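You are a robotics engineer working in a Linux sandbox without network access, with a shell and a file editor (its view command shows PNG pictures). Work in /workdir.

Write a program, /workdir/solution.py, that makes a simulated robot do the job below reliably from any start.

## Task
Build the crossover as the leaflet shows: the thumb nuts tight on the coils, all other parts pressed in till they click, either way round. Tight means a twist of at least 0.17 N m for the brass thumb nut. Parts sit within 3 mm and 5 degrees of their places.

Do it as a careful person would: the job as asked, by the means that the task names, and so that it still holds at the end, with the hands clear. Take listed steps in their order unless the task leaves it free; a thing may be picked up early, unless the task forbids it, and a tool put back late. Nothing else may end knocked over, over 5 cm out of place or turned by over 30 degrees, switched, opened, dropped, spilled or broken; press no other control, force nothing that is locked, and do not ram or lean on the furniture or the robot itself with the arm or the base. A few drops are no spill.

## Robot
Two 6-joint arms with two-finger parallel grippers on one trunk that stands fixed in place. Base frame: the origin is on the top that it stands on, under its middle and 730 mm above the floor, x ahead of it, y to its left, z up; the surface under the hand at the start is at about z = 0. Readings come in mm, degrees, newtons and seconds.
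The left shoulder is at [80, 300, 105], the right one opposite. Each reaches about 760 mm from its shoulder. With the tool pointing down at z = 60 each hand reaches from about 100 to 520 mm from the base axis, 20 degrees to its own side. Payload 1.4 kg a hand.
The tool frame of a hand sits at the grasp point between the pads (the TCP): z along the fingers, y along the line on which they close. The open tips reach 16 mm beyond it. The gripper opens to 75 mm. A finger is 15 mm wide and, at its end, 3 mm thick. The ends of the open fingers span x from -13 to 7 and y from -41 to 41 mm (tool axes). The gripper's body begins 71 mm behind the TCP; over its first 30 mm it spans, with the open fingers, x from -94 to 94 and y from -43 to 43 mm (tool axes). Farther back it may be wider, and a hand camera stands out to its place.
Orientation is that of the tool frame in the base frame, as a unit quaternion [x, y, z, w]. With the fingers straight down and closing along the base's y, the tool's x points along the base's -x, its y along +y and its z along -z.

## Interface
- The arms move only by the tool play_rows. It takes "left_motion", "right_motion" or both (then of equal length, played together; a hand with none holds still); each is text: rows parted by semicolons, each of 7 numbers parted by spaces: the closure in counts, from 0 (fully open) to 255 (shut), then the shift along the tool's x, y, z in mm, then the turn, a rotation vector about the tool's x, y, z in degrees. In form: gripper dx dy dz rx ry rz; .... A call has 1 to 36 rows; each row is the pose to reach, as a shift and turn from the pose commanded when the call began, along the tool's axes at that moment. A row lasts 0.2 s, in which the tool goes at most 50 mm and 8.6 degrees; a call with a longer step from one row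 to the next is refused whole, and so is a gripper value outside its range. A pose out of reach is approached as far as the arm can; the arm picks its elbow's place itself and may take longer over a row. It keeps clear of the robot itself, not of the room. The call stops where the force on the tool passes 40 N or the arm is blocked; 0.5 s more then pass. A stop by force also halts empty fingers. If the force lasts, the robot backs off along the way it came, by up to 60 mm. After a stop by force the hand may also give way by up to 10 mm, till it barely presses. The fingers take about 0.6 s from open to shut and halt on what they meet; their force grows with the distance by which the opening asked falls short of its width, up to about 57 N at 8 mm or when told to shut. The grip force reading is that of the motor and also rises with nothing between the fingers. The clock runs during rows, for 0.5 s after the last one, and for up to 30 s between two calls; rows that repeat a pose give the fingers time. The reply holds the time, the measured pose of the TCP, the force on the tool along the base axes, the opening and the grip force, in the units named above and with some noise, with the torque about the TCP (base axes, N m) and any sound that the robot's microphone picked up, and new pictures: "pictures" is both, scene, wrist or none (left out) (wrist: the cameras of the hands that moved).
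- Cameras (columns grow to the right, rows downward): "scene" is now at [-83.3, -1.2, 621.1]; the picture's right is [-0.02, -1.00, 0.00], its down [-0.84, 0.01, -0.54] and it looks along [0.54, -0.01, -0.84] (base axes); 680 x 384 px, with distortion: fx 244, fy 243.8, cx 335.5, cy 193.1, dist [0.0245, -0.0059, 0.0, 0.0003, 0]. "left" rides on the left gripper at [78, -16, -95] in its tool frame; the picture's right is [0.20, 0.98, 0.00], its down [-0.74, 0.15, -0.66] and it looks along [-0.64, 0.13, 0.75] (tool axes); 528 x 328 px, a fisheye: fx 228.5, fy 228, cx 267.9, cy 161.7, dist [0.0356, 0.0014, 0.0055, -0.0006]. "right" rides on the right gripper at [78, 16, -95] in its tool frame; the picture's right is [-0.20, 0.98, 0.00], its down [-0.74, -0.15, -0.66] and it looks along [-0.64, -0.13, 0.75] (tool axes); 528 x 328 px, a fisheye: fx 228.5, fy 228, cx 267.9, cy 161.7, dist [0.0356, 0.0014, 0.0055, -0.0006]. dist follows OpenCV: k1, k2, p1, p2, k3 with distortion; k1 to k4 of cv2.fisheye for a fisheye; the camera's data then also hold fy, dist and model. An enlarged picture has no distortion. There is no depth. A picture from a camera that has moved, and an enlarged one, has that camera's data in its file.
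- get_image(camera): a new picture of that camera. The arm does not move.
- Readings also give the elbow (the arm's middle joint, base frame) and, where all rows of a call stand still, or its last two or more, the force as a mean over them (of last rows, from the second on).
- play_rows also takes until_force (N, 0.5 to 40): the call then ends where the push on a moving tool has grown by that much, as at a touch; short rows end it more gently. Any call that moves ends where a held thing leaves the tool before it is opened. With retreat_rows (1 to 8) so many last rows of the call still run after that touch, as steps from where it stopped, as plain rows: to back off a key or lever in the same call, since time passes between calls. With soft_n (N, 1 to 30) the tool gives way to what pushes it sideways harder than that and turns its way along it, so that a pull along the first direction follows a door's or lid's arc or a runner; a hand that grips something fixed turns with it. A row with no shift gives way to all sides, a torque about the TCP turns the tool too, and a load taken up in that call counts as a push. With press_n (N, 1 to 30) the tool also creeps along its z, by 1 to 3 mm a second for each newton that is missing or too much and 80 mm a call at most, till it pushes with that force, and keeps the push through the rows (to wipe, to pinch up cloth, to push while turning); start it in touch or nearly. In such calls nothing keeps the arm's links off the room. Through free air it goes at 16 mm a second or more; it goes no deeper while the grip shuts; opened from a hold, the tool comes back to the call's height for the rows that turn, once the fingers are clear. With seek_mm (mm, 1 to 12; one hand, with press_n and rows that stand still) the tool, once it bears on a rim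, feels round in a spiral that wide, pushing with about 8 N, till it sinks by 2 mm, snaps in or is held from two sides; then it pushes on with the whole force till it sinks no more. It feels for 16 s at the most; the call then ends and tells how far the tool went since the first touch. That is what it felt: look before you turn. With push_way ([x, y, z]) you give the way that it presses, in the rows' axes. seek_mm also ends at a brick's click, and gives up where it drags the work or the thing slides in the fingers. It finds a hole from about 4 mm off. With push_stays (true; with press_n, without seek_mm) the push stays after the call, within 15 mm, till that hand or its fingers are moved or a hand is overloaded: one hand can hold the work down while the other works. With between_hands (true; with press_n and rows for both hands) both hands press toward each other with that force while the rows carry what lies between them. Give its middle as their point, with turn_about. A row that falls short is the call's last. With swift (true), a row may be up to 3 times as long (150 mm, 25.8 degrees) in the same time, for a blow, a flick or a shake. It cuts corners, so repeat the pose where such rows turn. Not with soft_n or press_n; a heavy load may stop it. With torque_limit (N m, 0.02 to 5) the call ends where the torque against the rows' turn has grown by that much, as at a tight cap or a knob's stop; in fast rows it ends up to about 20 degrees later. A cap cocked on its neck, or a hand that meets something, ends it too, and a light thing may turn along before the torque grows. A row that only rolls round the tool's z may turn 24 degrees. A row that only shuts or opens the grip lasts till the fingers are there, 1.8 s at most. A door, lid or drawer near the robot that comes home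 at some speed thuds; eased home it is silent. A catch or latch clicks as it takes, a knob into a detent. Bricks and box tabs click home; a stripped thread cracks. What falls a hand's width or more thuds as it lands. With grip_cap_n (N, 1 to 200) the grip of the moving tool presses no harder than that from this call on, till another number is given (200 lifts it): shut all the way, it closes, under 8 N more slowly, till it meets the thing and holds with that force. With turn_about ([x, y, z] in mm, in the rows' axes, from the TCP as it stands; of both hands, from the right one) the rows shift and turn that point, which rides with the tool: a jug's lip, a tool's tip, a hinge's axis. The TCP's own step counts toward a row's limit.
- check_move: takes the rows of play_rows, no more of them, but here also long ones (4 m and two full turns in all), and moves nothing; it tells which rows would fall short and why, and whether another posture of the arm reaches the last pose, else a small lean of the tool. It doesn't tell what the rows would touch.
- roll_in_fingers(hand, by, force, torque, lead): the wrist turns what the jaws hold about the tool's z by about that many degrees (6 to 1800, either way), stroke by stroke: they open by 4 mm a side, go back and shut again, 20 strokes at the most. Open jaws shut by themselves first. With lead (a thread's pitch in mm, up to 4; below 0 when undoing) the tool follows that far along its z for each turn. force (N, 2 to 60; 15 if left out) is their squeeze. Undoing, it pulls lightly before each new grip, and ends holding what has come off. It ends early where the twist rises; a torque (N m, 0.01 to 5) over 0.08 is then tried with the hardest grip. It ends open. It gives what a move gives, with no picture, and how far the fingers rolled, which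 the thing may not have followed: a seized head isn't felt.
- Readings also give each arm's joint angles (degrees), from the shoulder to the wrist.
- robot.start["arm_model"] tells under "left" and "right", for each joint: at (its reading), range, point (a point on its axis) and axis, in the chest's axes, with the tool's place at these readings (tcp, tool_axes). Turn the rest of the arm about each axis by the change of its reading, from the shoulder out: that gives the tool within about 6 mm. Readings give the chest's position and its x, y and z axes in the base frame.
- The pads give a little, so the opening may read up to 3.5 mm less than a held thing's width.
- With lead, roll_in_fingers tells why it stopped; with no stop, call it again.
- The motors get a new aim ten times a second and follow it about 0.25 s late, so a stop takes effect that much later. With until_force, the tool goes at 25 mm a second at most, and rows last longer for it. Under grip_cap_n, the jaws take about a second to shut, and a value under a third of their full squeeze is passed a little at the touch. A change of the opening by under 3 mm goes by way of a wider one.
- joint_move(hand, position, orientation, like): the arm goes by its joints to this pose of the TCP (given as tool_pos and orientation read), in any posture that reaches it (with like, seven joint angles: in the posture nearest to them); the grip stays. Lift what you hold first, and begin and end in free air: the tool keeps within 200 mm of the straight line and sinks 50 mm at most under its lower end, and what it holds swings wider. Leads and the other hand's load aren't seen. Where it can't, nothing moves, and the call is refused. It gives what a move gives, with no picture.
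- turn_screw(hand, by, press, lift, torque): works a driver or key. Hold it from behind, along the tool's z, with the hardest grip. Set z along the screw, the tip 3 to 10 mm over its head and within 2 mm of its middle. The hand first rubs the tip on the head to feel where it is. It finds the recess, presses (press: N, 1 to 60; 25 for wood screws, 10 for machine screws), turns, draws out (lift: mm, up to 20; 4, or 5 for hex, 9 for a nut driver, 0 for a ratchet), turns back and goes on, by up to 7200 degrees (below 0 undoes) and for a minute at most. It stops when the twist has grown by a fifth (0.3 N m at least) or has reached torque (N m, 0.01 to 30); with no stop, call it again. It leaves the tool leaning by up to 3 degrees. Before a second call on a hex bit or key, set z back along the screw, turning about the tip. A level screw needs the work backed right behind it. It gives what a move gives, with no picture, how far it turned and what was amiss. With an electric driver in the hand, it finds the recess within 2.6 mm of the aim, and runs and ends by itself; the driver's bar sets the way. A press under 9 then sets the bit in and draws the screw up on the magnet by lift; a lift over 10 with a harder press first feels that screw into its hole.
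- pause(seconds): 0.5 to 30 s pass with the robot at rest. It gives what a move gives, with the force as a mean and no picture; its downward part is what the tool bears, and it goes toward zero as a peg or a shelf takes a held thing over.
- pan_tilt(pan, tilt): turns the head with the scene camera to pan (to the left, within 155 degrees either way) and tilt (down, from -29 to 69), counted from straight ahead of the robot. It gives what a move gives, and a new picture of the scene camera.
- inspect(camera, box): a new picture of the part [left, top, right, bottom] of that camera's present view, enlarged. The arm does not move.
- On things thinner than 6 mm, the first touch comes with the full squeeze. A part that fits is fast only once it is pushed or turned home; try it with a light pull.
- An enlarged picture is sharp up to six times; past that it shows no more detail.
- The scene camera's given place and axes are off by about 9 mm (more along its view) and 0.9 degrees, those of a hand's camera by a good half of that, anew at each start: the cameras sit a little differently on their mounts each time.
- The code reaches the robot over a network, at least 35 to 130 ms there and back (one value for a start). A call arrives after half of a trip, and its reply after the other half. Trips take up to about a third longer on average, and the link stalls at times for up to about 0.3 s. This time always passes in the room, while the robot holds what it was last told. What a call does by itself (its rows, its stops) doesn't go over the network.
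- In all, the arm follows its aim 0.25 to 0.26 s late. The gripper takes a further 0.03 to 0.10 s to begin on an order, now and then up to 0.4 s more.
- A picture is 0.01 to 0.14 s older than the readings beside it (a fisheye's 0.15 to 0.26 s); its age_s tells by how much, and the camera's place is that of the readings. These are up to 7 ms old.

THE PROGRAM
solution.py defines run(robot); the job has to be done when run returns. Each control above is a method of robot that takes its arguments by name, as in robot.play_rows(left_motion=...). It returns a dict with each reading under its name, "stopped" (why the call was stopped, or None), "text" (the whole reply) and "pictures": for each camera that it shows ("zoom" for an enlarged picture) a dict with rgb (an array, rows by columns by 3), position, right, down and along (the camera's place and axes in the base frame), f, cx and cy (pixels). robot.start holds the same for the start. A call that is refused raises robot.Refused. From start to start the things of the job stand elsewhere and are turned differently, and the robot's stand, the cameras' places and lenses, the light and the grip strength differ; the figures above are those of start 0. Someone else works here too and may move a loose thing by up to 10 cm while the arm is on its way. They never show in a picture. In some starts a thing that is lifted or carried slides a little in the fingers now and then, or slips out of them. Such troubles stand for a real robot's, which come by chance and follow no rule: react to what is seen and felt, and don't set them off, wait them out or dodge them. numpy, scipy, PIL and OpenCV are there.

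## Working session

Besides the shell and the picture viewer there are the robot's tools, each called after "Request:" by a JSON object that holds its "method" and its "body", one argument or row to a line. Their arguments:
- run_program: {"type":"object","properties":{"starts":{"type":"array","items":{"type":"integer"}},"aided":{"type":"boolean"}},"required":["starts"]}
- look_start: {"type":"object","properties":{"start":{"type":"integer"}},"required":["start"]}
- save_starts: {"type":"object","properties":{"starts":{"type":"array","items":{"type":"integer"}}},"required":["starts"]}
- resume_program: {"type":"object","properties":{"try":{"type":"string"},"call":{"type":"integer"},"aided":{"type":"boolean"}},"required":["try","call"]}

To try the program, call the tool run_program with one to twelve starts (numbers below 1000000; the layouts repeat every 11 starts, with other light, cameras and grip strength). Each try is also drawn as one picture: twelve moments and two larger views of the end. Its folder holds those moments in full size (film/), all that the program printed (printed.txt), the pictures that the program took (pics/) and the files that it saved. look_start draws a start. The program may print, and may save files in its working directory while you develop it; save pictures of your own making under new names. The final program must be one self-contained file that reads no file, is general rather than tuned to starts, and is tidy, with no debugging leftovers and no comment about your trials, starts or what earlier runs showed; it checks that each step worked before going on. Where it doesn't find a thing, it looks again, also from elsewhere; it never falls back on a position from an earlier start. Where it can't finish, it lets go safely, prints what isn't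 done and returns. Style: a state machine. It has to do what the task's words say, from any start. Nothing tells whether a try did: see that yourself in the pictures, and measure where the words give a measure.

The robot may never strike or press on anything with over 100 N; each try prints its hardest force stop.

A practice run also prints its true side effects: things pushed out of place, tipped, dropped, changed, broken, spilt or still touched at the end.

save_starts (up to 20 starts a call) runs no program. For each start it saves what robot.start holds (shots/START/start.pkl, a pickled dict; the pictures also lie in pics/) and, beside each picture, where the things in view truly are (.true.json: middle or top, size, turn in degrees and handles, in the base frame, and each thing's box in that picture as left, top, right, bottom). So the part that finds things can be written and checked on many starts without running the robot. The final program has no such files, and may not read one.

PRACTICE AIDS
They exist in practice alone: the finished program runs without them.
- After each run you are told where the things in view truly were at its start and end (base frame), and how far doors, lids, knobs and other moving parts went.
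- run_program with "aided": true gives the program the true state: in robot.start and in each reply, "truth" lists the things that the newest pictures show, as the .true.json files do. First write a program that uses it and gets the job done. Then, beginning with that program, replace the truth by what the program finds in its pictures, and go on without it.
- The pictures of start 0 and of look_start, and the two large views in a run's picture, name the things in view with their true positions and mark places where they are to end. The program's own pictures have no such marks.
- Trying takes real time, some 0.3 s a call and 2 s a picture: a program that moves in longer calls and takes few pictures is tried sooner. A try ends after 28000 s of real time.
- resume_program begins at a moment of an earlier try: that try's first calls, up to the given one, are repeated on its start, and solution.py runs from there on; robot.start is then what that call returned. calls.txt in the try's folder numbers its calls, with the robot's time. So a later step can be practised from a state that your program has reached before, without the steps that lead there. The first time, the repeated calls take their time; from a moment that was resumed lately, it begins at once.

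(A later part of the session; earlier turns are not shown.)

```bash
cd /workdir; cat src/d_vision.py src/e_finding.py
```

```text
# ----------------------------------------------------------------------------
# Pictures, and fitting a body's pose to the edges in them.
# ----------------------------------------------------------------------------

def camera_pose(picture):
    axes = np.array([picture["right"], picture["down"], picture["along"]]).T
    return pose(Rotation.from_matrix(axes).as_matrix(), picture["position"])


def mosaic(tiles):
    """One picture made of overlapping enlargements from the same camera."""
    f = np.mean([tile["f"] for tile in tiles])
    corners = np.array([(np.array([(0, 0), tile["rgb"].shape[1::-1]]) - (tile["cx"], tile["cy"])) * f / tile["f"]
                        for tile in tiles])
    low = corners.min((0, 1))
    width, height = (corners.max((0, 1)) - low - 1).astype(int)
    total = np.zeros((height, width, 4), np.float32)
    for tile, corner in zip(tiles, corners[:, 0]):
        inset = [np.minimum(np.arange(size), np.arange(size)[::-1]) for size in tile["rgb"].shape[:2]]
        weight = np.minimum(np.minimum.outer(*inset), 12)[..., None] ** 2
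        layer = np.dstack([tile["rgb"] * weight, weight]).astype(np.float32)
        total += cv2.warpAffine(layer, np.c_[np.eye(2) * f / tile["f"], corner - low], (width, height))
    rgb = (total[..., :3] / np.maximum(total[..., 3:], 1e-6)).astype(np.uint8)
    return dict(tiles[0], rgb=rgb, f=f, cx=-low[0], cy=-low[1])


class View:
    """An undistorted picture with its camera's pose."""

    def __init__(self, picture, camera):
        self.pose = camera
        self.f, self.middle = picture["f"], np.array([picture["cx"], picture["cy"]])
        self.rgb = np.asarray(picture["rgb"])
        self.size = np.array(self.rgb.shape[1::-1])
        self.colours = colour_of(self.rgb)
        self.light = np.zeros(3, np.float32)
        self._blurred = {}

    @property
    def eye(self):
        return self.pose[:3, 3]

    def project(self, points):
        local = apply(inverse(self.pose), points)
        return self.middle + self.f * local[..., :2] / np.maximum(local[..., 2:], 1.0)

    def rays(self, pixels):
        flat = (np.asarray(pixels) - self.middle) / self.f
        return unit(np.concatenate([flat, np.ones_like(flat[..., :1])], -1)) @ self.pose[:3, :3].T

    def scale(self, point):
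        """Pixels to the mm at a point."""
        return self.f / norm(point - self.eye)

    def slide(self, matrix, pixels, level=None):
        """The pose moved by so many pixels, to a given height or at its present one."""
        ray = self.rays(self.project(matrix[:3, 3]) + pixels)
        level = matrix[2, 3] if level is None else level
        return pose(matrix[:3, :3], self.eye + ray * (level - self.eye[2]) / ray[2])

    def inside(self, pixels, border=2):
        return ((pixels >= border) & (pixels <= self.size - 1 - border)).all(-1)

    def sample(self, pixels, blur):
        blur = round(blur * 4) / 4
        if blur not in self._blurred:
            self._blurred[blur] = cv2.GaussianBlur(self.colours, (0, 0), blur)
        return cv2.remap(self._blurred[blur], pixels.astype(np.float32), None, cv2.INTER_LINEAR,
                         borderMode=cv2.BORDER_REPLICATE) - self.light


@dataclass
class Edges:
    """Points on a body's visible edges, with the steps of hue and brightness expected across each."""
    points: np.ndarray
    pixels: np.ndarray
    normals: np.ndarray
    hues: np.ndarray
    lights: np.ndarray

    @property
    def sure(self):
        """Which of them must show in any light."""
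        return np.hypot(norm(self.hues), np.clip(0, *self.lights.T)) > 0.2


def visible_edges(view, body, others, spacing):
    eye = apply(inverse(body.pose), view.eye)
    segments = np.concatenate([solid.outline(eye) for solid in body.solids])
    along = segments[:, 1] - segments[:, 0]
    ends = view.project(apply(body.pose, segments))
    lengths = np.minimum(norm(ends[:, 1] - ends[:, 0]), 2000)
    total = np.cumsum(lengths)
    marks = np.arange(spacing / 2, total[-1], spacing)
    index = np.searchsorted(total, marks)
    points = segments[index, 1] - along[index] * ((total[index] - marks) / lengths[index])[:, None]
    pixels = view.project(apply(body.pose, points))
    seen = view.inside(pixels, 4)
    points, pixels, index = points[seen], pixels[seen], index[seen]
    tangent = unit(view.project(apply(body.pose, points + 0.1 * unit(along[index]))) - pixels)
    normals = np.c_[tangent[:, 1], -tangent[:, 0]]
    rays = view.rays(np.vstack([pixels - 0.25 * normals, pixels + 0.25 * normals]))
    depth, owner, material, facing = (a.reshape(2, len(points), *a.shape[1:])
                                      for a in cast([body, *others], view.eye, rays))
    distance = norm(points - eye)
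    slack = 0.3 + distance / view.f
    visible = (((owner == 0) & (np.abs(depth - distance) < 4 * slack)).any(0)
               & (depth > distance - 4 * slack).all(0) & (material >= 0).all(0))
    crease = ((facing[0] * facing[1]).sum(1) < 0.55) & (material[0] != MATERIALS.index("finger"))
    keep = visible & ((material[0] != material[1]) | crease)
    shade = COLOURS[material[:, keep]]
    shade[..., 0] += 0.45 * (facing[:, keep, 2] - 1)
    steps = shade[1] - shade[0]
    doubt = np.where(np.isin(MATERIALS, METALS)[material[:, keep]].any(0), 0.6, 0.3)
    return Edges(points[keep], pixels[keep], normals[keep], steps[:, 1:],
                 steps[:, :1] + doubt[:, None] * (-1, 1))


def edge_strength(change, edges):
    """How well changes of colour match the expected steps."""
    light, hue = change[..., 0], change[..., 1:]
    expected = np.clip(1.4 * light, edges.lights[:, :1], edges.lights[:, 1:])
    size = np.sqrt((edges.hues ** 2).sum(1)[:, None] + expected ** 2) + 1e-6
    match = np.maximum((hue @ edges.hues[:, :, None])[..., 0] + light * expected, 0) / size
    return match * match * match / (np.einsum("...i,...i", change, change) + 1e-9) / np.maximum(size, 0.6)


def edge_profiles(view, edges, step, count=12):
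    """Edge strength at offsets along each edge's normal."""
    offsets = step * np.arange(-count - 1, count + 2)
    line = view.sample(edges.pixels[:, None] + offsets[:, None] * edges.normals[:, None], 0.3 + 0.5 * step)
    return offsets[1:-1], edge_strength(line[:, 2:] - line[:, :-2], edges)


def best_shift(view, edges, reach, step):
    """The shift of the whole outline in the picture that meets most edges, and how well."""
    grid = step * np.arange(-int(reach / step), int(reach / step) + 1)
    shifts = np.stack(np.meshgrid(grid, grid), -1).reshape(-1, 2)
    moved = edges.pixels[:, None] + shifts
    across = step * edges.normals[:, None]
    blur = 0.3 + 0.5 * step
    change = view.sample(moved + across, blur) - view.sample(moved - across, blur)
    merit = (np.minimum(edge_strength(change, edges), 0.5) - 0.12).sum(0)
    return shifts[merit.argmax()], merit.max()


def information(shift_spread, turn_spread, axes=np.eye(3), about=np.zeros(3)):
    """Weight matrix of a pose known to these spreads along and about the axes, at a point off its origin."""
    local = np.block([[axes.T, axes.T @ np.radians(np.cross(np.eye(3), about)).T], [np.zeros((3, 3)), axes.T]])
    local /= np.r_[np.ones(3) * shift_spread, np.ones(3) * turn_spread][:, None]
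    return local.T @ local


@dataclass
class Fit:
    pose: np.ndarray
    support: float
    weight: np.ndarray
    evidence: float


def fit_pose(view, body, others, prior, steps, spacing=5.0, expected=None):
    """Move the body until its edges lie on those of the picture.

    prior weighs the departure from the expected pose, by default the first one.
    steps are the pixel sizes of the search, from coarse to fine.
    """
    now = body.pose
    expected = now if expected is None else expected
    result = Fit(now, 0.0, np.zeros((6, 6)), 0.0)
    for step in steps:
        edges = visible_edges(view, Body(body.solids, now), others, spacing)
        if len(edges.points) < 12:
            return Fit(now, 0.0, np.zeros((6, 6)), 0.0)
        offsets, strength = edge_profiles(view, edges, step)
        peak = (strength[:, 1:-1] >= strength[:, :-2]) & (strength[:, 1:-1] > strength[:, 2:])
        curve = np.minimum(strength[:, :-2] - 2 * strength[:, 1:-1] + strength[:, 2:], -1e-6)
        places = offsets[1:-1] + step * np.clip((strength[:, :-2] - strength[:, 2:]) / (2 * curve), -0.5, 0.5)
        merit = peak * np.minimum(strength[:, 1:-1], 0.6) ** 2
        for spread in step * np.array([5, 4, 3, 2.2, 1.6, 1.2]):
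            points, pivot = apply(now, edges.points), now[:3, 3]
            pixels = view.project(points)
            gaps = places - ((pixels - edges.pixels) * edges.normals).sum(1)[:, None]
            share = merit * np.exp(-0.5 * (gaps / spread) ** 2)
            share /= share.sum(1, keepdims=True) + 0.006
            trust = share.sum(1)
            local = apply(inverse(view.pose), points)
            gradient = np.c_[edges.normals, -(edges.normals * local[:, :2]).sum(1) / local[:, 2]]
            gradient = (gradient * view.f / local[:, 2:]) @ view.pose[:3, :3].T
            jacobian = np.c_[gradient, np.radians(np.cross(points - pivot, gradient))]
            scale = min(1.0, 60 / len(points)) / (0.5 * spread) ** 2
            weight = scale * (jacobian.T * trust) @ jacobian
            pull = scale * jacobian.T @ (share * gaps).sum(1) + prior @ difference(expected, now, pivot)
            now = nudge(now, np.linalg.solve(weight + prior, pull), pivot)
        sure = edges.sure
        result = Fit(now, trust[sure].sum() / max(sure.sum(), 10), weight,
                     (trust - 0.5) @ np.where(sure, 1, 0.6) * spacing)
    return result


def search_pose(view, guesses, solids, others, reach, step, spacing=9.0):
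    """Of some guessed poses, each shifted by up to so many pixels, the one that meets most edges."""
    best, found = -np.inf, guesses[0]
    for guess in guesses:
        edges = visible_edges(view, Body(solids, guess), others, spacing)
        if len(edges.points) >= 12:
            pixels, merit = best_shift(view, edges, reach, step)
            if merit > best:
                anchor = apply(guess, edges.points.mean(0))
                moved = view.eye + view.rays(view.project(anchor) + pixels) * norm(anchor - view.eye)
                best, found = merit, shift(*(moved - anchor)) @ guess
    return found


# ----------------------------------------------------------------------------
# Finding parts: colours tell where to look, outlines what lies there and how.
# ----------------------------------------------------------------------------

@dataclass(eq=False)
class Part:
    kind: Kind
    pose: np.ndarray
    score: float = 0.0
    support: float = 0.0
    colour: float = 0.0

    @property
    def solids(self):
        return self.kind.solids

    @property
    def position(self):
        return self.pose[:3, 3]

    @property
    def quality(self):
        return self.support + 0.5 * self.colour

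    @property
    def convincing(self):
        return self.support > 0.5 and self.colour > 0.15


def colour_costs(colours):
    """How unlike each material the colours are, allowing for glare and for light off the wood."""
    glossy = colour_of(np.hypot(list(PALETTE.values()), 100))
    tinted = COLOURS + np.outer(np.isin(MATERIALS, ("white", "black", "steel")), (-0.3, 0.3, 0))
    shade = np.where(np.isin(MATERIALS, METALS), 0.7, 0.42)
    costs = []
    for looks, penalty in ((COLOURS, 0.0), (glossy, 2.5), (tinted, 1.0)):
        saturations = norm(looks[:, 1:])
        along = colours[:, 1:] @ unit(looks[:, 1:]).T
        across = (colours[:, 1:] ** 2).sum(1, keepdims=True) - along ** 2
        costs.append(((along - saturations) / (0.1 + 0.18 * saturations)) ** 2 + penalty
                     + across / (0.1 + 0.03 * saturations) ** 2 + ((colours[:, :1] - looks[:, 0]) / shade) ** 2)
    return np.min(costs, axis=0)


def pixel_grid(low, high, step):
    return np.stack(np.meshgrid(np.arange(low[0], high[0], step), np.arange(low[1], high[1], step)), -1)


def near(view, bodies, point, radius):
    """The bodies, cut down to the solids that can show around a point."""
    way = unit(point - view.eye)
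    spread = radius / norm(point - view.eye)
    chosen = []
    for body in bodies:
        ways = apply(body.pose, [solid.centre for solid in body.solids]) - view.eye
        bounds = np.array([solid.bound for solid in body.solids])
        keep = norm(np.cross(ways, way)) < bounds + spread * (norm(ways) + bounds)
        if keep.any():
            chosen.append(Body(list(itertools.compress(body.solids, keep)), body.pose))
    return chosen


class Finder:
    """Looks for loose parts in one view, given the bodies that are known to be there.

    doubt is how far the ground may lie above or below its expected height.
    """

    def __init__(self, view, known, around, doubt):
        self.view, self.known, self.doubt = view, list(known), doubt
        self.cell = 2.0 * view.scale(around)
        self.grid = pixel_grid((0, 0), view.size, self.cell)
        rays = view.rays(self.grid).reshape(-1, 3)
        depth, _, expected, _ = cast(self.known, view.eye, rays)
        points = view.eye + rays * np.minimum(depth, 1e4)[:, None]
        self.expected = expected.reshape(self.grid.shape[:2])
        view.light = np.zeros(3, np.float32)
        colours = view.sample(self.grid, 0.3 * self.cell).reshape(-1, 3)
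        plain = (np.isin(expected, [MATERIALS.index(name) for name in ("mat", "wood", "board")])
                 & (np.abs(points[:, :2]) < np.array(MAT_SIZE) / 2 + (60, 0)).all(1))
        if plain.sum() > 50:
            view.light = np.median(colours[plain] - COLOURS[expected[plain]], axis=0).astype(np.float32)
        likeness = np.exp(-0.5 * colour_costs(colours - view.light))
        likeness[:, MATERIALS.index("trace"):] = 0
        likeness /= likeness.sum(1, keepdims=True) + 1e-3
        likeness[np.arange(len(expected)), expected] = 0
        self.likeness = likeness.reshape(*self.grid.shape[:2], -1).astype(np.float32)

    def spots(self, kind):
        """Points on the table at which the kind's colours gather, the strongest first."""
        size = min(kind.size) / 2.0
        likeness = self.likeness[..., kind.colours].sum(-1)
        heap = cv2.GaussianBlur(likeness, (0, 0), 0.4 * size) - cv2.GaussianBlur(likeness, (0, 0), 0.6 * kind.bound)
        peaks = (heap == ndimage.maximum_filter(heap, int(kind.bound * 0.8) | 1)) & (heap > 0.08)
        rays = self.view.rays(self.grid[peaks][np.argsort(-heap[peaks])])
        rays = rays[rays[:, 2] < -0.15]
        points = self.view.eye + rays * ((MAT_TOP + kind.size[2] / 2 - self.view.eye[2]) / rays[:, 2:])
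        return points[((points[:, :2] > WORK_LOW) & (points[:, :2] < WORK_HIGH)).all(1)]

    def find_all(self, kinds):
        """A part for each entry of a list of kinds, as far as they show; the clear cases are settled first."""
        found = []
        for least, tries in ((1.0, 1), (0.8, 8)):
            missing = Counter(kinds) - Counter(part.kind for part in found)
            for kind in sorted(missing, key=lambda kind: -np.prod(kind.size)):
                found += self.find(kind, missing[kind], self.spots(kind)[:missing[kind] + tries], least)
        return found

    def find(self, kind, count, spots, least=0.8):
        """Up to so many parts of a kind."""
        found = []
        for spot in spots:
            if sum(part.quality > 1.05 for part in found) >= count:
                break
            if all(norm((spot - part.position)[:2]) > 0.7 * kind.bound for part in found):
                part = self.recognise(kind, spot)
                if part and part.convincing and part.quality > least and all(
                        norm(part.position - other.position) > 0.8 * min(kind.size) for other in found):
                    found.append(part)
        found = sorted(found, key=lambda part: -part.score)[:count]
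        for part in found:
            self.claim(part)
        return found

    def claim(self, part):
        """Count the part as known from now on."""
        self.known.append(part)
        rays = self.view.rays(self.grid).reshape(-1, 3)
        covered = (cast([part], self.view.eye, rays)[1] == 0).reshape(self.grid.shape[:2])
        self.likeness[ndimage.binary_dilation(covered)] = 0

    def recognise(self, kind, spot):
        """The pose that best explains the picture around a spot."""
        view, scale = self.view, self.view.scale(spot)
        others = near(view, self.known, spot, 2 * kind.bound)
        rests = list(kind.rests(20))
        rise = uphill(spot, kind.bound + 14)
        if rise.any():
            rests += [spin(*(lean * np.cross(rise, Z))) @ rest
                      for rest in rests if kind.tilt(rest) < 1 for lean in (12, 24)]
        guesses = []
        for rest in rests:
            guess = self.lay(kind, pose(rest[:3, :3], spot), 0)
            edges = visible_edges(view, Body(kind.solids, guess), others, 0.16 * kind.bound * scale)
            if len(edges.points) >= 10:
                pixels, merit = best_shift(view, edges, 0.36 * kind.bound * scale, 0.07 * kind.bound * scale)
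                guesses.append((merit, self.lay(kind, guess, pixels)))
        tried = []
        for _, guess in sorted(guesses, key=lambda guess: -guess[0]):
            ups = [kind.twin(other, guess)[:3, 2] for other in tried]
            if len(tried) < 5 and all(angle_between(up, guess[:3, 2]) > (8 if abs(up[2]) > 0.5 else 50) for up in ups):
                tried.append(guess)
        parts = [self.refine(kind, guess, others) for guess in tried]
        return max(parts, key=lambda part: part.score, default=None)

    def lay(self, kind, matrix, pixels):
        """The pose moved by so many pixels and put down on the ground there."""
        leaning = 5 < kind.tilt(matrix) < 45
        for level in (0.0, MAT_TOP, TABLE_TOP):
            laid = self.view.slide(matrix, pixels, level + kind.below(matrix))
            lowest = apply(laid, kind.points[(kind.points @ laid[2, :3]).argmin()])
            if ground_level(lowest if leaning else laid[:3, 3]) >= level:
                break
        return laid

    def settle(self, kind, matrix, others):
        """The pose moved along the line of sight to the nearest touch with the ground."""
        ray = unit(matrix[:3, 3] - self.view.eye)
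        moves = np.arange(-20, 20.1, 0.25)
        points = apply(matrix, kind.points) + moves[:, None, None] * ray
        gaps = np.min([body.distance(points).min(1) for body in others], axis=0)
        touches = moves[:-1][(gaps[:-1] > 0) & (gaps[1:] <= 0)]
        return shift(*(ray * min(touches, key=abs, default=0))) @ matrix

    def refine(self, kind, guess, others):
        """Fit a part that lies flat or, where the ground is uneven, leans."""
        view, scale = self.view, self.view.scale(guess[:3, 3])
        steps, spacing = np.maximum(scale * np.array([0.9, 0.55, 0.3]), 0.8), 0.08 * kind.bound * scale
        flat = np.abs(guess[2, :3]).max() > 0.999
        prior = information((8, 8, self.doubt), (0.5, 0.5, 20))
        if uphill(guess[:3, 3], kind.bound + 3).any() or ground_level(guess[:3, 3]) == 0 or not flat:
            prior = information((8, 8, self.doubt), (8, 8, 20))
            guess = fit_pose(view, Body(kind.solids, guess), others, prior, steps[:2], spacing).pose
            guess, steps = self.settle(kind, guess, others), steps[1:]
        part = self.judge(kind, fit_pose(view, Body(kind.solids, guess), others, prior, steps, spacing), others)
        part.score *= 1.05 if kind.tilt(part.pose) < 30 else 1.0
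        return part

    def judge(self, kind, fit, others):
        """Weigh the colours that a fitted part covers and the edges that it meets."""
        view, scale = self.view, self.view.scale(fit.pose[:3, 3])
        corners = view.project(apply(fit.pose, kind.points))
        step = 0.06 * kind.bound * scale
        grid = pixel_grid(corners.min(0), corners.max(0), step).reshape(-1, 2)
        grid = grid[view.inside(grid)]
        rays = view.rays(grid)
        depth, _, material, _ = cast([Body(kind.solids, fit.pose)], view.eye, rays)
        behind, _, ground, _ = cast(others, view.eye, rays)
        seen = (depth < behind + 3) & (material >= 0)
        coloured = np.isin(material[seen], kind.colours)
        if coloured.sum() < 20:
            return Part(kind, fit.pose)
        costs = colour_costs(view.sample(grid[seen][None], 0.3 * step)[0])
        index = np.arange(seen.sum())
        agreement = np.clip((np.minimum(costs[index, ground[seen]], 10) - costs[index, material[seen]]) / 5, -1, 1)
        score = agreement.sum() * (step / scale) ** 2 + 6 * fit.evidence / scale
        return Part(kind, fit.pose, score, fit.support, agreement[coloured].mean())
```

```bash
cd /workdir; cat src/f_room.py src/g_arm.py src/h_planner.py
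```

```text
# ----------------------------------------------------------------------------
# The hand's shape, and the room that there is for it.
# ----------------------------------------------------------------------------

TIP, FULL_OPENING = 16.0, 75.0
FINGER_SECTIONS = np.array([  # z, back x, front x, thickness
    (TIP, -1.4, 2.2, 0.3), (15, -4.7, 7, 2.8), (0, -19.9, 7, 5), (-11, -28.6, 7, 6.4), (-60, -67.5, 7, 23)])
PALM = [box("finger", (77, 200), -80, -57, (-31.5, 0))]


def finger_solids(opening):
    """Both fingers in the tool's frame, from the tips backwards."""
    def corners(section, side):
        z, back, front, thickness = section
        inner = opening / 2 + 0.036 * (TIP - z)
        return [(x, side * y, z) for x, depth in ((back, min(thickness, 2)), (front, thickness))
                for y in (inner, inner + depth)]

    return [Hull("finger", corners(a, side) + corners(b, side))
            for a, b in zip(FINGER_SECTIONS, FINGER_SECTIONS[1:]) for side in (-1, 1)]


def lattice(low, high, spacing):
    """Points that fill a box, its corners included."""
    ticks = [np.linspace(a, b, int(np.ceil((b - a) / spacing)) + 1) for a, b in zip(low, high)]
    return np.stack(np.meshgrid(*ticks), -1).reshape(-1, len(low))


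@functools.cache
def hand_points(opening, camera):
    """Points on the hand and along its camera's line of sight, in the tool's frame."""
    camera, fingers = np.array(camera), []
    for z in (TIP, 14.5, 10, 5, -1, -7, -13, -21, -31, -44, -58):
        back, front, thickness = (np.interp(-z, -FINGER_SECTIONS[:, 0], FINGER_SECTIONS[:, i]) for i in (1, 2, 3))
        outer = opening / 2 + 0.036 * (TIP - z) + thickness
        fingers.append(lattice((back, opening / 2, z), (front, outer, z), 6.5 - 0.16 * z))
    fingers = np.vstack(fingers)
    return np.vstack([fingers, fingers * (1, -1, 1),
                      lattice((-94, -43, -71), (5, 43, -71), 15), lattice((-94, -43, -101), (5, 43, -101), 45),
                      lattice((-80, -35, -220), (-10, 35, -140), 80),
                      lattice(camera + (-12, -16, -26), camera + (22, 16, 8), 17),
                      np.linspace(camera, (0, 0, 0), 12)])


def furniture_solids():
    """What stands round the table: a workbench, a case, the robot's mast and the arms' bases."""
    return [box("wood", (600, 300), TABLE_TOP, 92, (-212, 522)), box("black", (400, 300), TABLE_TOP, 150, (335, -563)),
            Drum("black", 55, TABLE_TOP, 600, (-362, -55)),
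            *(Drum("black", 60, TABLE_TOP, 170, (-297, y)) for y in (235, -365)),
            *(box("black", (90, 200), TABLE_TOP, 0, (-297, y)) for y in (235, -365))]


class Room:
    """A height map of all that the hands must keep clear of."""

    CELL = 2.0
    LOW, HIGH = np.array([-480, -660]), np.array([420, 620])

    def __init__(self, fixed):
        self.fixed = np.full(((self.HIGH - self.LOW) / self.CELL).astype(int), TABLE_TOP, np.float32)
        for body in [*fixed, Body(furniture_solids(), np.eye(4))]:
            self._paint(self.fixed, body)
        self.furnish([])

    def _paint(self, heights, body):
        for solid in body.solids:
            cells = np.clip((apply(body.pose, solid.points)[:, :2] - self.LOW) // self.CELL, 0, np.array(heights.shape) - 1)
            cells = lattice(cells.min(0), cells.max(0), 1).round().astype(int)
            points = np.c_[self.LOW + self.CELL * (cells + 0.5), np.zeros(len(cells))]
            eye = points.mean(0) + 5e4 * Z
            rays = unit(points - eye)
            depth = cast([Body([solid], body.pose)], eye, rays)[0]
            heights[tuple(cells.T)] = np.maximum(heights[tuple(cells.T)], eye[2] + depth * rays[:, 2])

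    def furnish(self, parts):
        """Put these parts on the map in place of the earlier ones."""
        heights = self.fixed.copy()
        for part in parts:
            self._paint(heights, part)
        self.maps = [cv2.dilate(heights, cv2.getStructuringElement(cv2.MORPH_ELLIPSE, (size, size))) for size in (3, 9)]

    def clearance(self, poses, points):
        """Least height of a body's points over the map at each pose, with a narrow and a wide berth sideways."""
        to_cells = np.diag([1 / self.CELL, 1 / self.CELL, 1, 1]) @ shift(*-self.LOW)
        points = np.c_[points, np.ones(len(points))].T.astype(np.float32)
        x, y, z = (to_cells @ poses)[:, :3].swapaxes(0, 1).astype(np.float32) @ points
        cells = x.astype(np.int32) * self.fixed.shape[1] + y.astype(np.int32)
        return np.array([(z - heights.take(cells, mode="clip")).min(-1) for heights in self.maps])


# ----------------------------------------------------------------------------
# The arms. Their readings are off by degrees, so each is calibrated against the
# board, and from then on is told where to go in the board's frame.
# ----------------------------------------------------------------------------

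class Trouble(Exception):
    """A step did not work."""


class Calibration:
    """Where the tool truly is for given joint readings.

    The rows of its values are the joints' offsets, their flex under gravity,
    their play under gravity and under friction, and errors of the base and the tool.
    """

    SPREADS = np.array([[2.5] * 6, [2] * 6, [0.4] * 6, [0.15] * 6, [15, 15, 8, 0.3, 0.3, 1.5], [1, 1, 1, 0.4, 0.4, 0.4]])
    MASS_CENTRE = (-30, 0, -90)

    def __init__(self, kinematics, mount):
        self.kinematics, self.mount = kinematics, mount
        self.base, self.residual = np.eye(4), np.eye(4)
        self.values, self.usual_bend = np.zeros((6, 6)), np.zeros(6)
        self.samples = []

    def _bend(self, joints, play, values):
        load = -self.kinematics.levers(joints, self.MASS_CENTRE)[..., 2] / 300
        return values[0] + values[1] * load + values[2] * np.tanh(30 * load) + values[3] * play

    def _model(self, joints, play, values):
        bent = self.kinematics.tool(joints + self._bend(joints, play, values))
        return self.base @ motion(values[4]) @ bent @ motion(values[5])

    def tool(self, joints, play=0.0):
        return self.residual @ self._model(joints, play, self.values)

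    def joints(self, tools, play=0.0, rounds=3):
        """The readings at which the tool truly has these poses."""
        base = self.residual @ self.base @ motion(self.values[4])
        bent = self.kinematics.solve(inverse(base) @ tools @ inverse(motion(self.values[5])))
        joints = bent - self.usual_bend
        for _ in range(rounds):
            joints = bent - self._bend(joints, play, self.values)
        return joints

    def add(self, joints, play, camera):
        """Fit the values anew with one more pose of the camera."""
        self.samples.append((joints, play, camera))
        joints, play, cameras = (np.array(column) for column in zip(*self.samples))
        seen = self.mount @ inverse(cameras)

        def misfit(flat):
            values = flat.reshape(6, 6)
            errors = step_of(seen @ self._model(joints, play, values)) / np.repeat((0.6, 0.2), 3)
            return np.r_[errors.ravel(), (values / self.SPREADS).ravel()]

        fit = least_squares(misfit, self.values.ravel(), x_scale=self.SPREADS.ravel(), loss="soft_l1",
                            f_scale=2.5, max_nfev=10)
        self.values = fit.x.reshape(6, 6)
        self.usual_bend = self._bend(joints, play, self.values).mean(0)
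        log('  calib', np.abs(fit.fun[:-36].reshape(-1, 6)).max(0) * np.repeat((0.6, 0.2), 3))  #DEV


class Arm:
    """One arm with its gripper and its camera."""

    PARK = np.array([0, -50, 110, 50, 90, 0.0])
    STIFFNESS = np.array([80, 80, 80, 9, 10, 8.0])  # N m to the radian
    FRICTION = np.array([0.15, 0.15, 0.28, 0.23, 0.15, 0.15])  # degrees by which a joint trails its command
    PLAY = 0.13

    def __init__(self, robot, hand):
        start = robot.start
        self.robot, self.hand = robot, hand
        self.kinematics = Kinematics(start["arm_model"][hand],
                                     pose(np.array(start["chest axes"]).T, start["chest position"]))
        self.lens = start["pictures"][hand]
        self.command = self._measured(start)
        self.drawn_mount = inverse(self.command) @ camera_pose(self.lens)
        self.calibration = Calibration(self.kinematics, self.drawn_mount)
        self.joints = self.aim = self.kinematics.solve(self.command)
        self.play, self.sag, self.lead = np.zeros((3, 6))
        self.closure, self.parked, self.clicked = 0.0, False, False
        self._note(start)

    def _measured(self, reply):
        return pose(Rotation.from_quat(reply[f"{self.hand}_orientation"]).as_matrix(), reply[f"{self.hand}_tool_pos"])

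    def _play_at(self, joints):
        return np.clip(self.play + (joints - self.joints) / self.PLAY, -1, 1)

    def _note(self, reply):
        joints = self.kinematics.solve(self._measured(reply))
        self.play, self.joints = self._play_at(joints), joints
        self.opening = reply[f"{self.hand}_gripper_width"]
        self.moment = np.array(reply[f"{self.hand}_moment"])
        self.stopped = reply.get("stopped")
        self.clicked |= "snap" in str(reply.get("heard"))

    @property
    def tool(self):
        return self.calibration.tool(self.joints, self.play)

    @property
    def goal(self):
        """The pose that it was last sent to."""
        return self.calibration.tool(self.aim, self.play)

    @property
    def camera(self):
        return self.tool @ self.calibration.mount

    def find_mount(self, views):
        """Place the camera on the hand by the fingers, which alone stay sharp in the mean of its pictures."""
        views = [view for view in views if view.f == views[0].f and (view.middle == views[0].middle).all()]
        grey = np.mean([view.rgb for view in views], axis=0).max(-1)
        tool = pose(DOWN, (0, 0, 100))
        view = View(dict(rgb=np.dstack([grey] * 3), f=views[0].f, cx=views[0].middle[0], cy=views[0].middle[1]),
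                    tool @ self.drawn_mount)
        fingers, others = finger_solids(self.opening), [Body(PALM, tool), Body([box("mat", (1e4, 1e4), -1, 0)], np.eye(4))]
        guess = search_pose(view, [tool], fingers, others, 36, 2, 5)
        fit = fit_pose(view, Body(fingers, guess), others, information(6, 0.3), (2, 1.3, 0.8), 4, tool)
        log('  fingers', round(fit.support, 2), step_of(inverse(view.pose) @ fit.pose))  #DEV
        if fit.support > 0.6:
            self.calibration.mount = inverse(fit.pose) @ view.pose
        return fit.support > 0.6

    def points(self, opening):
        return hand_points(round(min(opening, FULL_OPENING)), tuple(self.calibration.mount[:3, 3].round()))

    def margin(self, tools):
        return self.kinematics.margin(self.calibration.joints(tools, rounds=0))

    def rows(self, path, reach=40.0, swing=8.0):
        """Joint angles along a path, so spaced that no row goes or turns too far."""
        rows = []
        for start, end in zip(path, path[1:]):
            shares = np.linspace(0, 1, 17)
            tools = self.kinematics.tool(start + shares[:, None] * (end - start))
            steps = step_of(inverse(tools[:-1]) @ tools[1:])
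            length = np.r_[0, np.cumsum(np.maximum(norm(steps[:, :3]) / reach, norm(steps[:, 3:]) / swing))]
            marks = np.linspace(0, length[-1], max(1, int(np.ceil(length[-1]))) + 1)[1:]
            rows += [start + share * (end - start) for share in np.interp(marks, length, shares)]
        return rows

    def send(self, rows, closures=None, **options):
        """Play rows of commanded joint angles."""
        tools = self.kinematics.tool(np.array(rows))
        closures = np.broadcast_to(self.closure if closures is None else closures, len(rows))
        self.parked = False
        for batch in np.array_split(np.arange(len(rows)), -(-len(rows) // 36)):
            table = np.c_[closures[batch], step_of(inverse(self.command) @ tools[batch])]
            text = ";".join(" ".join(f"{number:.3f}" for number in row) for row in table)
            reply = self.robot.play_rows(**{f"{self.hand}_motion": text}, **options)
            self._note(reply)
            self.closure, self.command = closures[batch[-1]], tools[batch[-1]]
            track(self, reply)  #DEV
            if self.stopped or any("out of reach" in key for key in reply):
                self.command, self.aim = self._measured(reply), self.joints
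                self.lead = -self.sag
                self.stopped = self.stopped or "out of reach"
                return

    def follow(self, path, reach=40.0, push=0.0, free=True, **options):
        """Go through these joint readings, pushing down with so many newtons at the end.

        In free air, a share of what is left of the way is taken as sag and made up for from then on.
        """
        path = np.array(path)
        if np.isnan(path).any():
            raise Trouble("a pose is out of reach")
        way = path[-1] - self.joints
        load = np.degrees(-push * self.kinematics.levers(path[-1], (0, 0, TIP))[:, 2] / 1000 / self.STIFFNESS)
        lead = np.clip(0.8 * way, -self.FRICTION, self.FRICTION) + load
        leads = np.linspace(self.lead, lead, len(path) + 1)[1:] if push else lead
        rows = self.rows([self.kinematics.solve(self.command), *(path + self.sag + leads)], reach)
        self.aim, self.lead = path[-1], lead
        self.send(rows + rows[-1:], **options)
        if self.stopped:
            raise Trouble(f"the {self.hand} arm was stopped: {self.stopped}")
        if free and not push:
            gain = np.interp(np.abs(way).max(), (3, 15), (0.4, 0.7))
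            self.sag = np.clip(self.sag + gain * np.clip(self.aim - self.joints, -2, 2), -3, 3)

    def glide(self, tool, speed=100.0, **options):
        """Go straight to a pose, at so many mm a second."""
        start = self.goal
        count = int(norm(tool[:3, 3] - start[:3, 3]) / (0.2 * speed)) + 1
        tools = np.array([blend(start, tool, (step + 1) / count) for step in range(count)])
        play = self._play_at(self.calibration.joints(tool, self.play))
        self.follow(self.calibration.joints(tools, play), **options)

    def settle(self, tool, within, speed=100.0):
        """Go to a pose in free air and correct till the readings agree."""
        for _ in range(3):
            self.glide(tool, speed)
            if norm((self.tool - tool)[:3, 3]) < within:
                break

    def twist(self, path, limit):
        """Turn along a path of joint readings: swiftly, or slowly till the twist reaches a limit. Gives the twist."""
        rows = path + self.sag
        if limit:
            self.send([*rows, rows[-1]], torque_limit=limit)
        else:
            self.send([*rows[2:-1:2], rows[-1], rows[-1]], swift=True)
        if not self.stopped:
            self.aim, self.lead = path[-1], np.zeros(6)
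        return self.moment[2]

    def unwind(self):
        """Take the command back to where the hand is, so that it does not spring when it lets go."""
        self.follow([self.joints], free=False)

    def travel(self, joints, room, points):
        """Go by the joints, drawing the arm up and in as far as it takes to stay clear."""
        best = None
        for share in (0, 0.08, 0.16, 0.3, 0.5):
            ends = np.array([self.joints, joints])
            drawn = ends + share * (self.PARK - ends) * (0, 1, 1, 0, 0, 0)
            path = np.array([ends[0], *drawn, ends[1]] if share else ends)
            room_left = room.clearance(self.calibration.tool(np.array([ends[0], *self.rows(path, 10, 4)])), points)[1]
            spare = room_left.min() - min(20, room_left[0] - 2, room_left[-1] - 2)
            if best is None or spare > best[0] + 2:
                best = spare, path
            if spare >= 0:
                break
        log('  travel', self.hand, 'share', share, 'spare', round(best[0], 1))  #DEV
        self.follow(best[1][1:])

    def park(self, room=None):
        """Rest high up, out of the way of the other arm and of the scene camera."""
        if self.parked:
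            return
        self.calibration.residual = np.eye(4)
        if room:
            self.travel(self.PARK, room, self.points(self.opening))
        else:
            self.follow([self.PARK])
        self.command = self.kinematics.tool(self.PARK + self.sag)
        self._note(self.robot.joint_move(
            hand=self.hand, position=self.command[:3, 3].tolist(),
            orientation=Rotation.from_matrix(self.command[:3, :3]).as_quat().tolist()))
        self.parked, self.lead = True, np.zeros(6)

    @staticmethod
    def closure_for(opening):
        return float(np.clip(255 * (1 - opening / FULL_OPENING), 0, 255))

    def grip(self, opening):
        """Open or shut the fingers where they are."""
        self.send([self.kinematics.solve(self.command)], self.closure_for(opening))

    def look(self, point, radius):
        """An enlarged picture of what lies within a radius of a point."""
        local = apply(inverse(self.camera), point)
        centre = np.array([self.lens["cx"], self.lens["cy"]])
        middle = centre + self.lens["f"] * np.radians(angle_between(local, Z)) * unit(local[:2])
        size = np.array(self.lens["rgb"].shape[1::-1])
        half = np.clip(self.lens["f"] * np.arctan(radius / norm(local)), 44, size.min() / 2)
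        middle = np.clip(middle, half, size - half)
        reply = self.robot.inspect(camera=self.hand, box=[int(edge) for edge in (*(middle - half), *(middle + half))])
        return View(reply["pictures"]["zoom"], self.camera)


# ----------------------------------------------------------------------------
# Planning grasps. A part that no single grasp takes from where it lies to its
# place is put down on the mat on the way, turned as needed, for a new grasp.
# ----------------------------------------------------------------------------

@dataclass
class Move:
    """One carry: who grasps the part how, and the pose that it is taken to."""
    arm: Arm
    tool: np.ndarray
    width: float
    opening: float
    target: np.ndarray
    final: bool
    cost: float


class Planner:
    PITCH_STEP = 7.5
    PITCHES = np.arange(-180, 180, PITCH_STEP)
    DEPTHS = np.array([4.5, 3, 1.5, 0, -2])  # of the fingertips beyond the part's middle
    DEPTH_COSTS = np.array([0, 0.1, 0.25, 0.5, 1.5])
    TIPPING_COSTS = {0: 0.0, 1: 0.8, -1: 0.8, 2: 2.5, -2: 2.5}  # for letting go so many pitch steps off level
    REGRASP_COST = 5.0
    WIDE, NARROW = 15.0, 6.0  # what the fingers open beyond a part's width to take it and to leave it
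    SQUEEZES = [(WIDE, 2.0, 0.0), (9.0, 1.0, 3.0), (6.0, -1.5, 12.0)]  # spare opening, least clearance, cost
    LIFT = 50.0
    SPOTS = [(x, y) for x, ys in ((-126, (-55, 20, -130, 100, -210)), (-40, (230, -230)), (60, (230, -230)),
                                  (126, (-55, 40, -150)), (-100, (300, -300))) for y in ys]

    def __init__(self, arms, room):
        self.arms, self.room = arms, room

    @classmethod
    @functools.cache
    def grasps(cls, kind):
        """The widths across which a part can be held, and tool poses in its frame by width, pitch and depth."""
        middle = shift(z=kind.handle)
        frames = [(kind.size[1], middle), (kind.size[0], middle @ spin(z=90)), (kind.size[2], spin(x=90))]
        widths, frames = zip(*frames[::1 + kind.round])
        return widths, np.array([[[frame @ spin(y=180 + pitch) @ shift(z=depth - TIP) for depth in cls.DEPTHS]
                                  for pitch in cls.PITCHES] for frame in frames])

    def rate(self, arm, tools, opening, lift, exact=False, least=2.0):
        """The cost of having the hand at each of these poses and lifting it from there; infinite where it can't.

        Exact work asks for an upright hand and a steep view.
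        """
        costs = np.full(tools.shape[:-2], np.inf)
        sight = -tools[..., 2, :3] @ arm.calibration.mount[:3, 2]
        chosen = (tools[..., 2, 2] < -0.6) & (sight > (0.42 if exact else 0.12))
        if not chosen.any():
            return costs
        tools = tools[chosen]
        margin = np.minimum(arm.margin(tools), arm.margin(shift(z=lift) @ tools))
        wrists = (tools @ (-40, 0, -140, 1))[:, :2]
        for other in self.arms:
            if other is not arm:
                margin[norm(wrists - other.calibration.tool(other.PARK)[:2, 3]) < 205] = -1
        tight, roomy = np.full((2, len(tools)), -np.inf)
        reachable = margin > 4
        tight[reachable], roomy[reachable] = self.room.clearance(tools[reachable], arm.points(opening))
        tilt, slant, lean = np.degrees([np.arccos(np.minimum(-tools[:, 2, 2], 1)), np.arccos(np.minimum(sight[chosen], 1)),
                                        np.arcsin(np.clip(tools[:, 2, 1], -1, 1))])
        cost = ((tilt / (19 if exact else 32)) ** 2 + (np.maximum(slant - 48, 0) / 16) ** 2 + (lean / 20) ** 2
                + (np.maximum(14 - margin, 0) / 10) ** 2 + np.clip(4 - tight, 0, 2) / 3 + np.clip(3 - roomy, 0, 9) / 6)
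        costs[chosen] = np.where(tight >= least, cost, np.inf)
        return costs

    def options(self, kind, matrix, spare, lift, exact=False, least=2.0, stay=0.0):
        """For a part at a pose, the best tool pose and its cost by arm, closing axis, pitch and depth.

        stay weighs how far the arm would have to go from where it is.
        """
        widths, grasps = self.grasps(kind)
        tools = matrix @ kind.symmetries[:, None, None, None] @ grasps
        costs = np.array([np.stack([self.rate(arm, tools[:, axis], width + spare, lift, exact, least)
                                    for axis, width in enumerate(widths)], 1) for arm in self.arms])
        if stay:
            for arm, cost in zip(self.arms, costs):
                finite = np.isfinite(cost)
                way = np.abs(arm.calibration.joints(tools[finite], rounds=0) - arm.joints).max(-1)
                cost[finite] += stay * np.minimum(np.nan_to_num(way, nan=180) / 30, 1 + 0.5 * arm.parked)
        best = costs.argmin(1)
        return tools[(best, *np.indices(best.shape)[1:])], costs.min(1)

    def spots(self, kind, others):
        """Spots on the mat with room for a part."""
        return [spot for spot in self.SPOTS
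                if all(norm(other.position[:2] - spot) > kind.bound + other.kind.bound + 12 for other in others)]

    def plan(self, part, places, others, stay, failures=()):
        """The next move that takes a part towards one of these places, and that place."""
        kind = part.kind
        tools, takings = map(np.array, zip(*(self.options(kind, part.pose, spare, self.LIFT, least=least, stay=stay)
                                             for spare, least, _ in self.SQUEEZES)))
        takings += np.reshape(self.SQUEEZES, (-1, 1, 1, 1, 1, 3))[..., 2]
        for failed in failures:
            takings += 3 * (np.abs(tools - failed)[..., :3, :3].max((-1, -2)) < 0.3)
        holding = self.DEPTH_COSTS + 1.2 * np.arange(takings.shape[2])[:, None, None]
        taking = takings.min(0) + holding
        goals = np.array([self.options(kind, place.pose, self.NARROW, place.hover, True)[1] for place in places])
        finishing = goals.min(0)
        onward, rests = finishing, []
        if (taking + finishing).min() > self.REGRASP_COST:
            rests = [shift(*spot, MAT_TOP + kind.below(rest)) @ rest
                     for spot in self.spots(kind, others)[:9] for rest in kind.rests(30)]
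            level = np.array([self.options(kind, rest, self.WIDE, self.LIFT)[1] for rest in rests])
            leaving = np.array([np.roll(level, -steps, axis=3) + cost for steps, cost in self.TIPPING_COSTS.items()])
            for _ in range(3):
                ahead = (level + holding + onward).reshape(len(rests), -1).min(1)
                detours = leaving + self.REGRASP_COST + ahead[:, None, None, None, None]
                onward = np.minimum(finishing, detours.min((0, 1)))
        total = taking + onward
        grasp = np.unravel_index(total.argmin(), total.shape)
        if not np.isfinite(total[grasp]):
            return None, None
        arm, axis, pitch, depth = grasp
        place = places[goals[(slice(None), *grasp)].argmin()]
        squeeze, width = takings[(slice(None), *grasp)].argmin(), self.grasps(kind)[0][axis]
        move = Move(self.arms[arm], tools[(squeeze, *grasp)], width, width + self.SQUEEZES[squeeze][0],
                    place.pose, True, total[grasp])
        if onward[grasp] < finishing[grasp]:
            tipping, rest = np.unravel_index(detours[(..., *grasp)].argmin(), detours.shape[:2])
            pitch = (pitch + list(self.TIPPING_COSTS)[tipping]) % len(self.PITCHES)
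            tool = self.options(kind, rests[rest], self.WIDE, self.LIFT)[0][arm, axis, pitch, depth]
            target = tool @ inverse(move.tool) @ part.pose
            move.target, move.final = shift(z=MAT_TOP + kind.below(target) - target[2, 3]) @ target, False
        return move, place

    def stroke(self, place, opening):
        """The arm and the tool poses for the longest clockwise stroke round a nut's axis."""
        turns = np.array([spin(z=-angle) for angle in np.arange(0, 720, self.PITCH_STEP)])
        best, found = -np.inf, (None, None)
        for arm, pitch in itertools.product(self.arms, np.flatnonzero(np.abs(self.PITCHES) < 25)):
            tools = place.pose @ turns @ self.grasps(place.kind)[1][0, pitch, 0]
            costs = self.rate(arm, tools, opening, place.hover, True)
            runs, count = ndimage.label(np.isfinite(costs))
            for run in (np.flatnonzero(runs == number + 1) for number in range(count)):
                merit = len(run) - 3 * costs[run].mean() - 2 * arm.parked
                if 8 < len(run) <= len(turns) / 2 and merit > best:
                    best, found = merit, (arm, tools[run])
        return found
```

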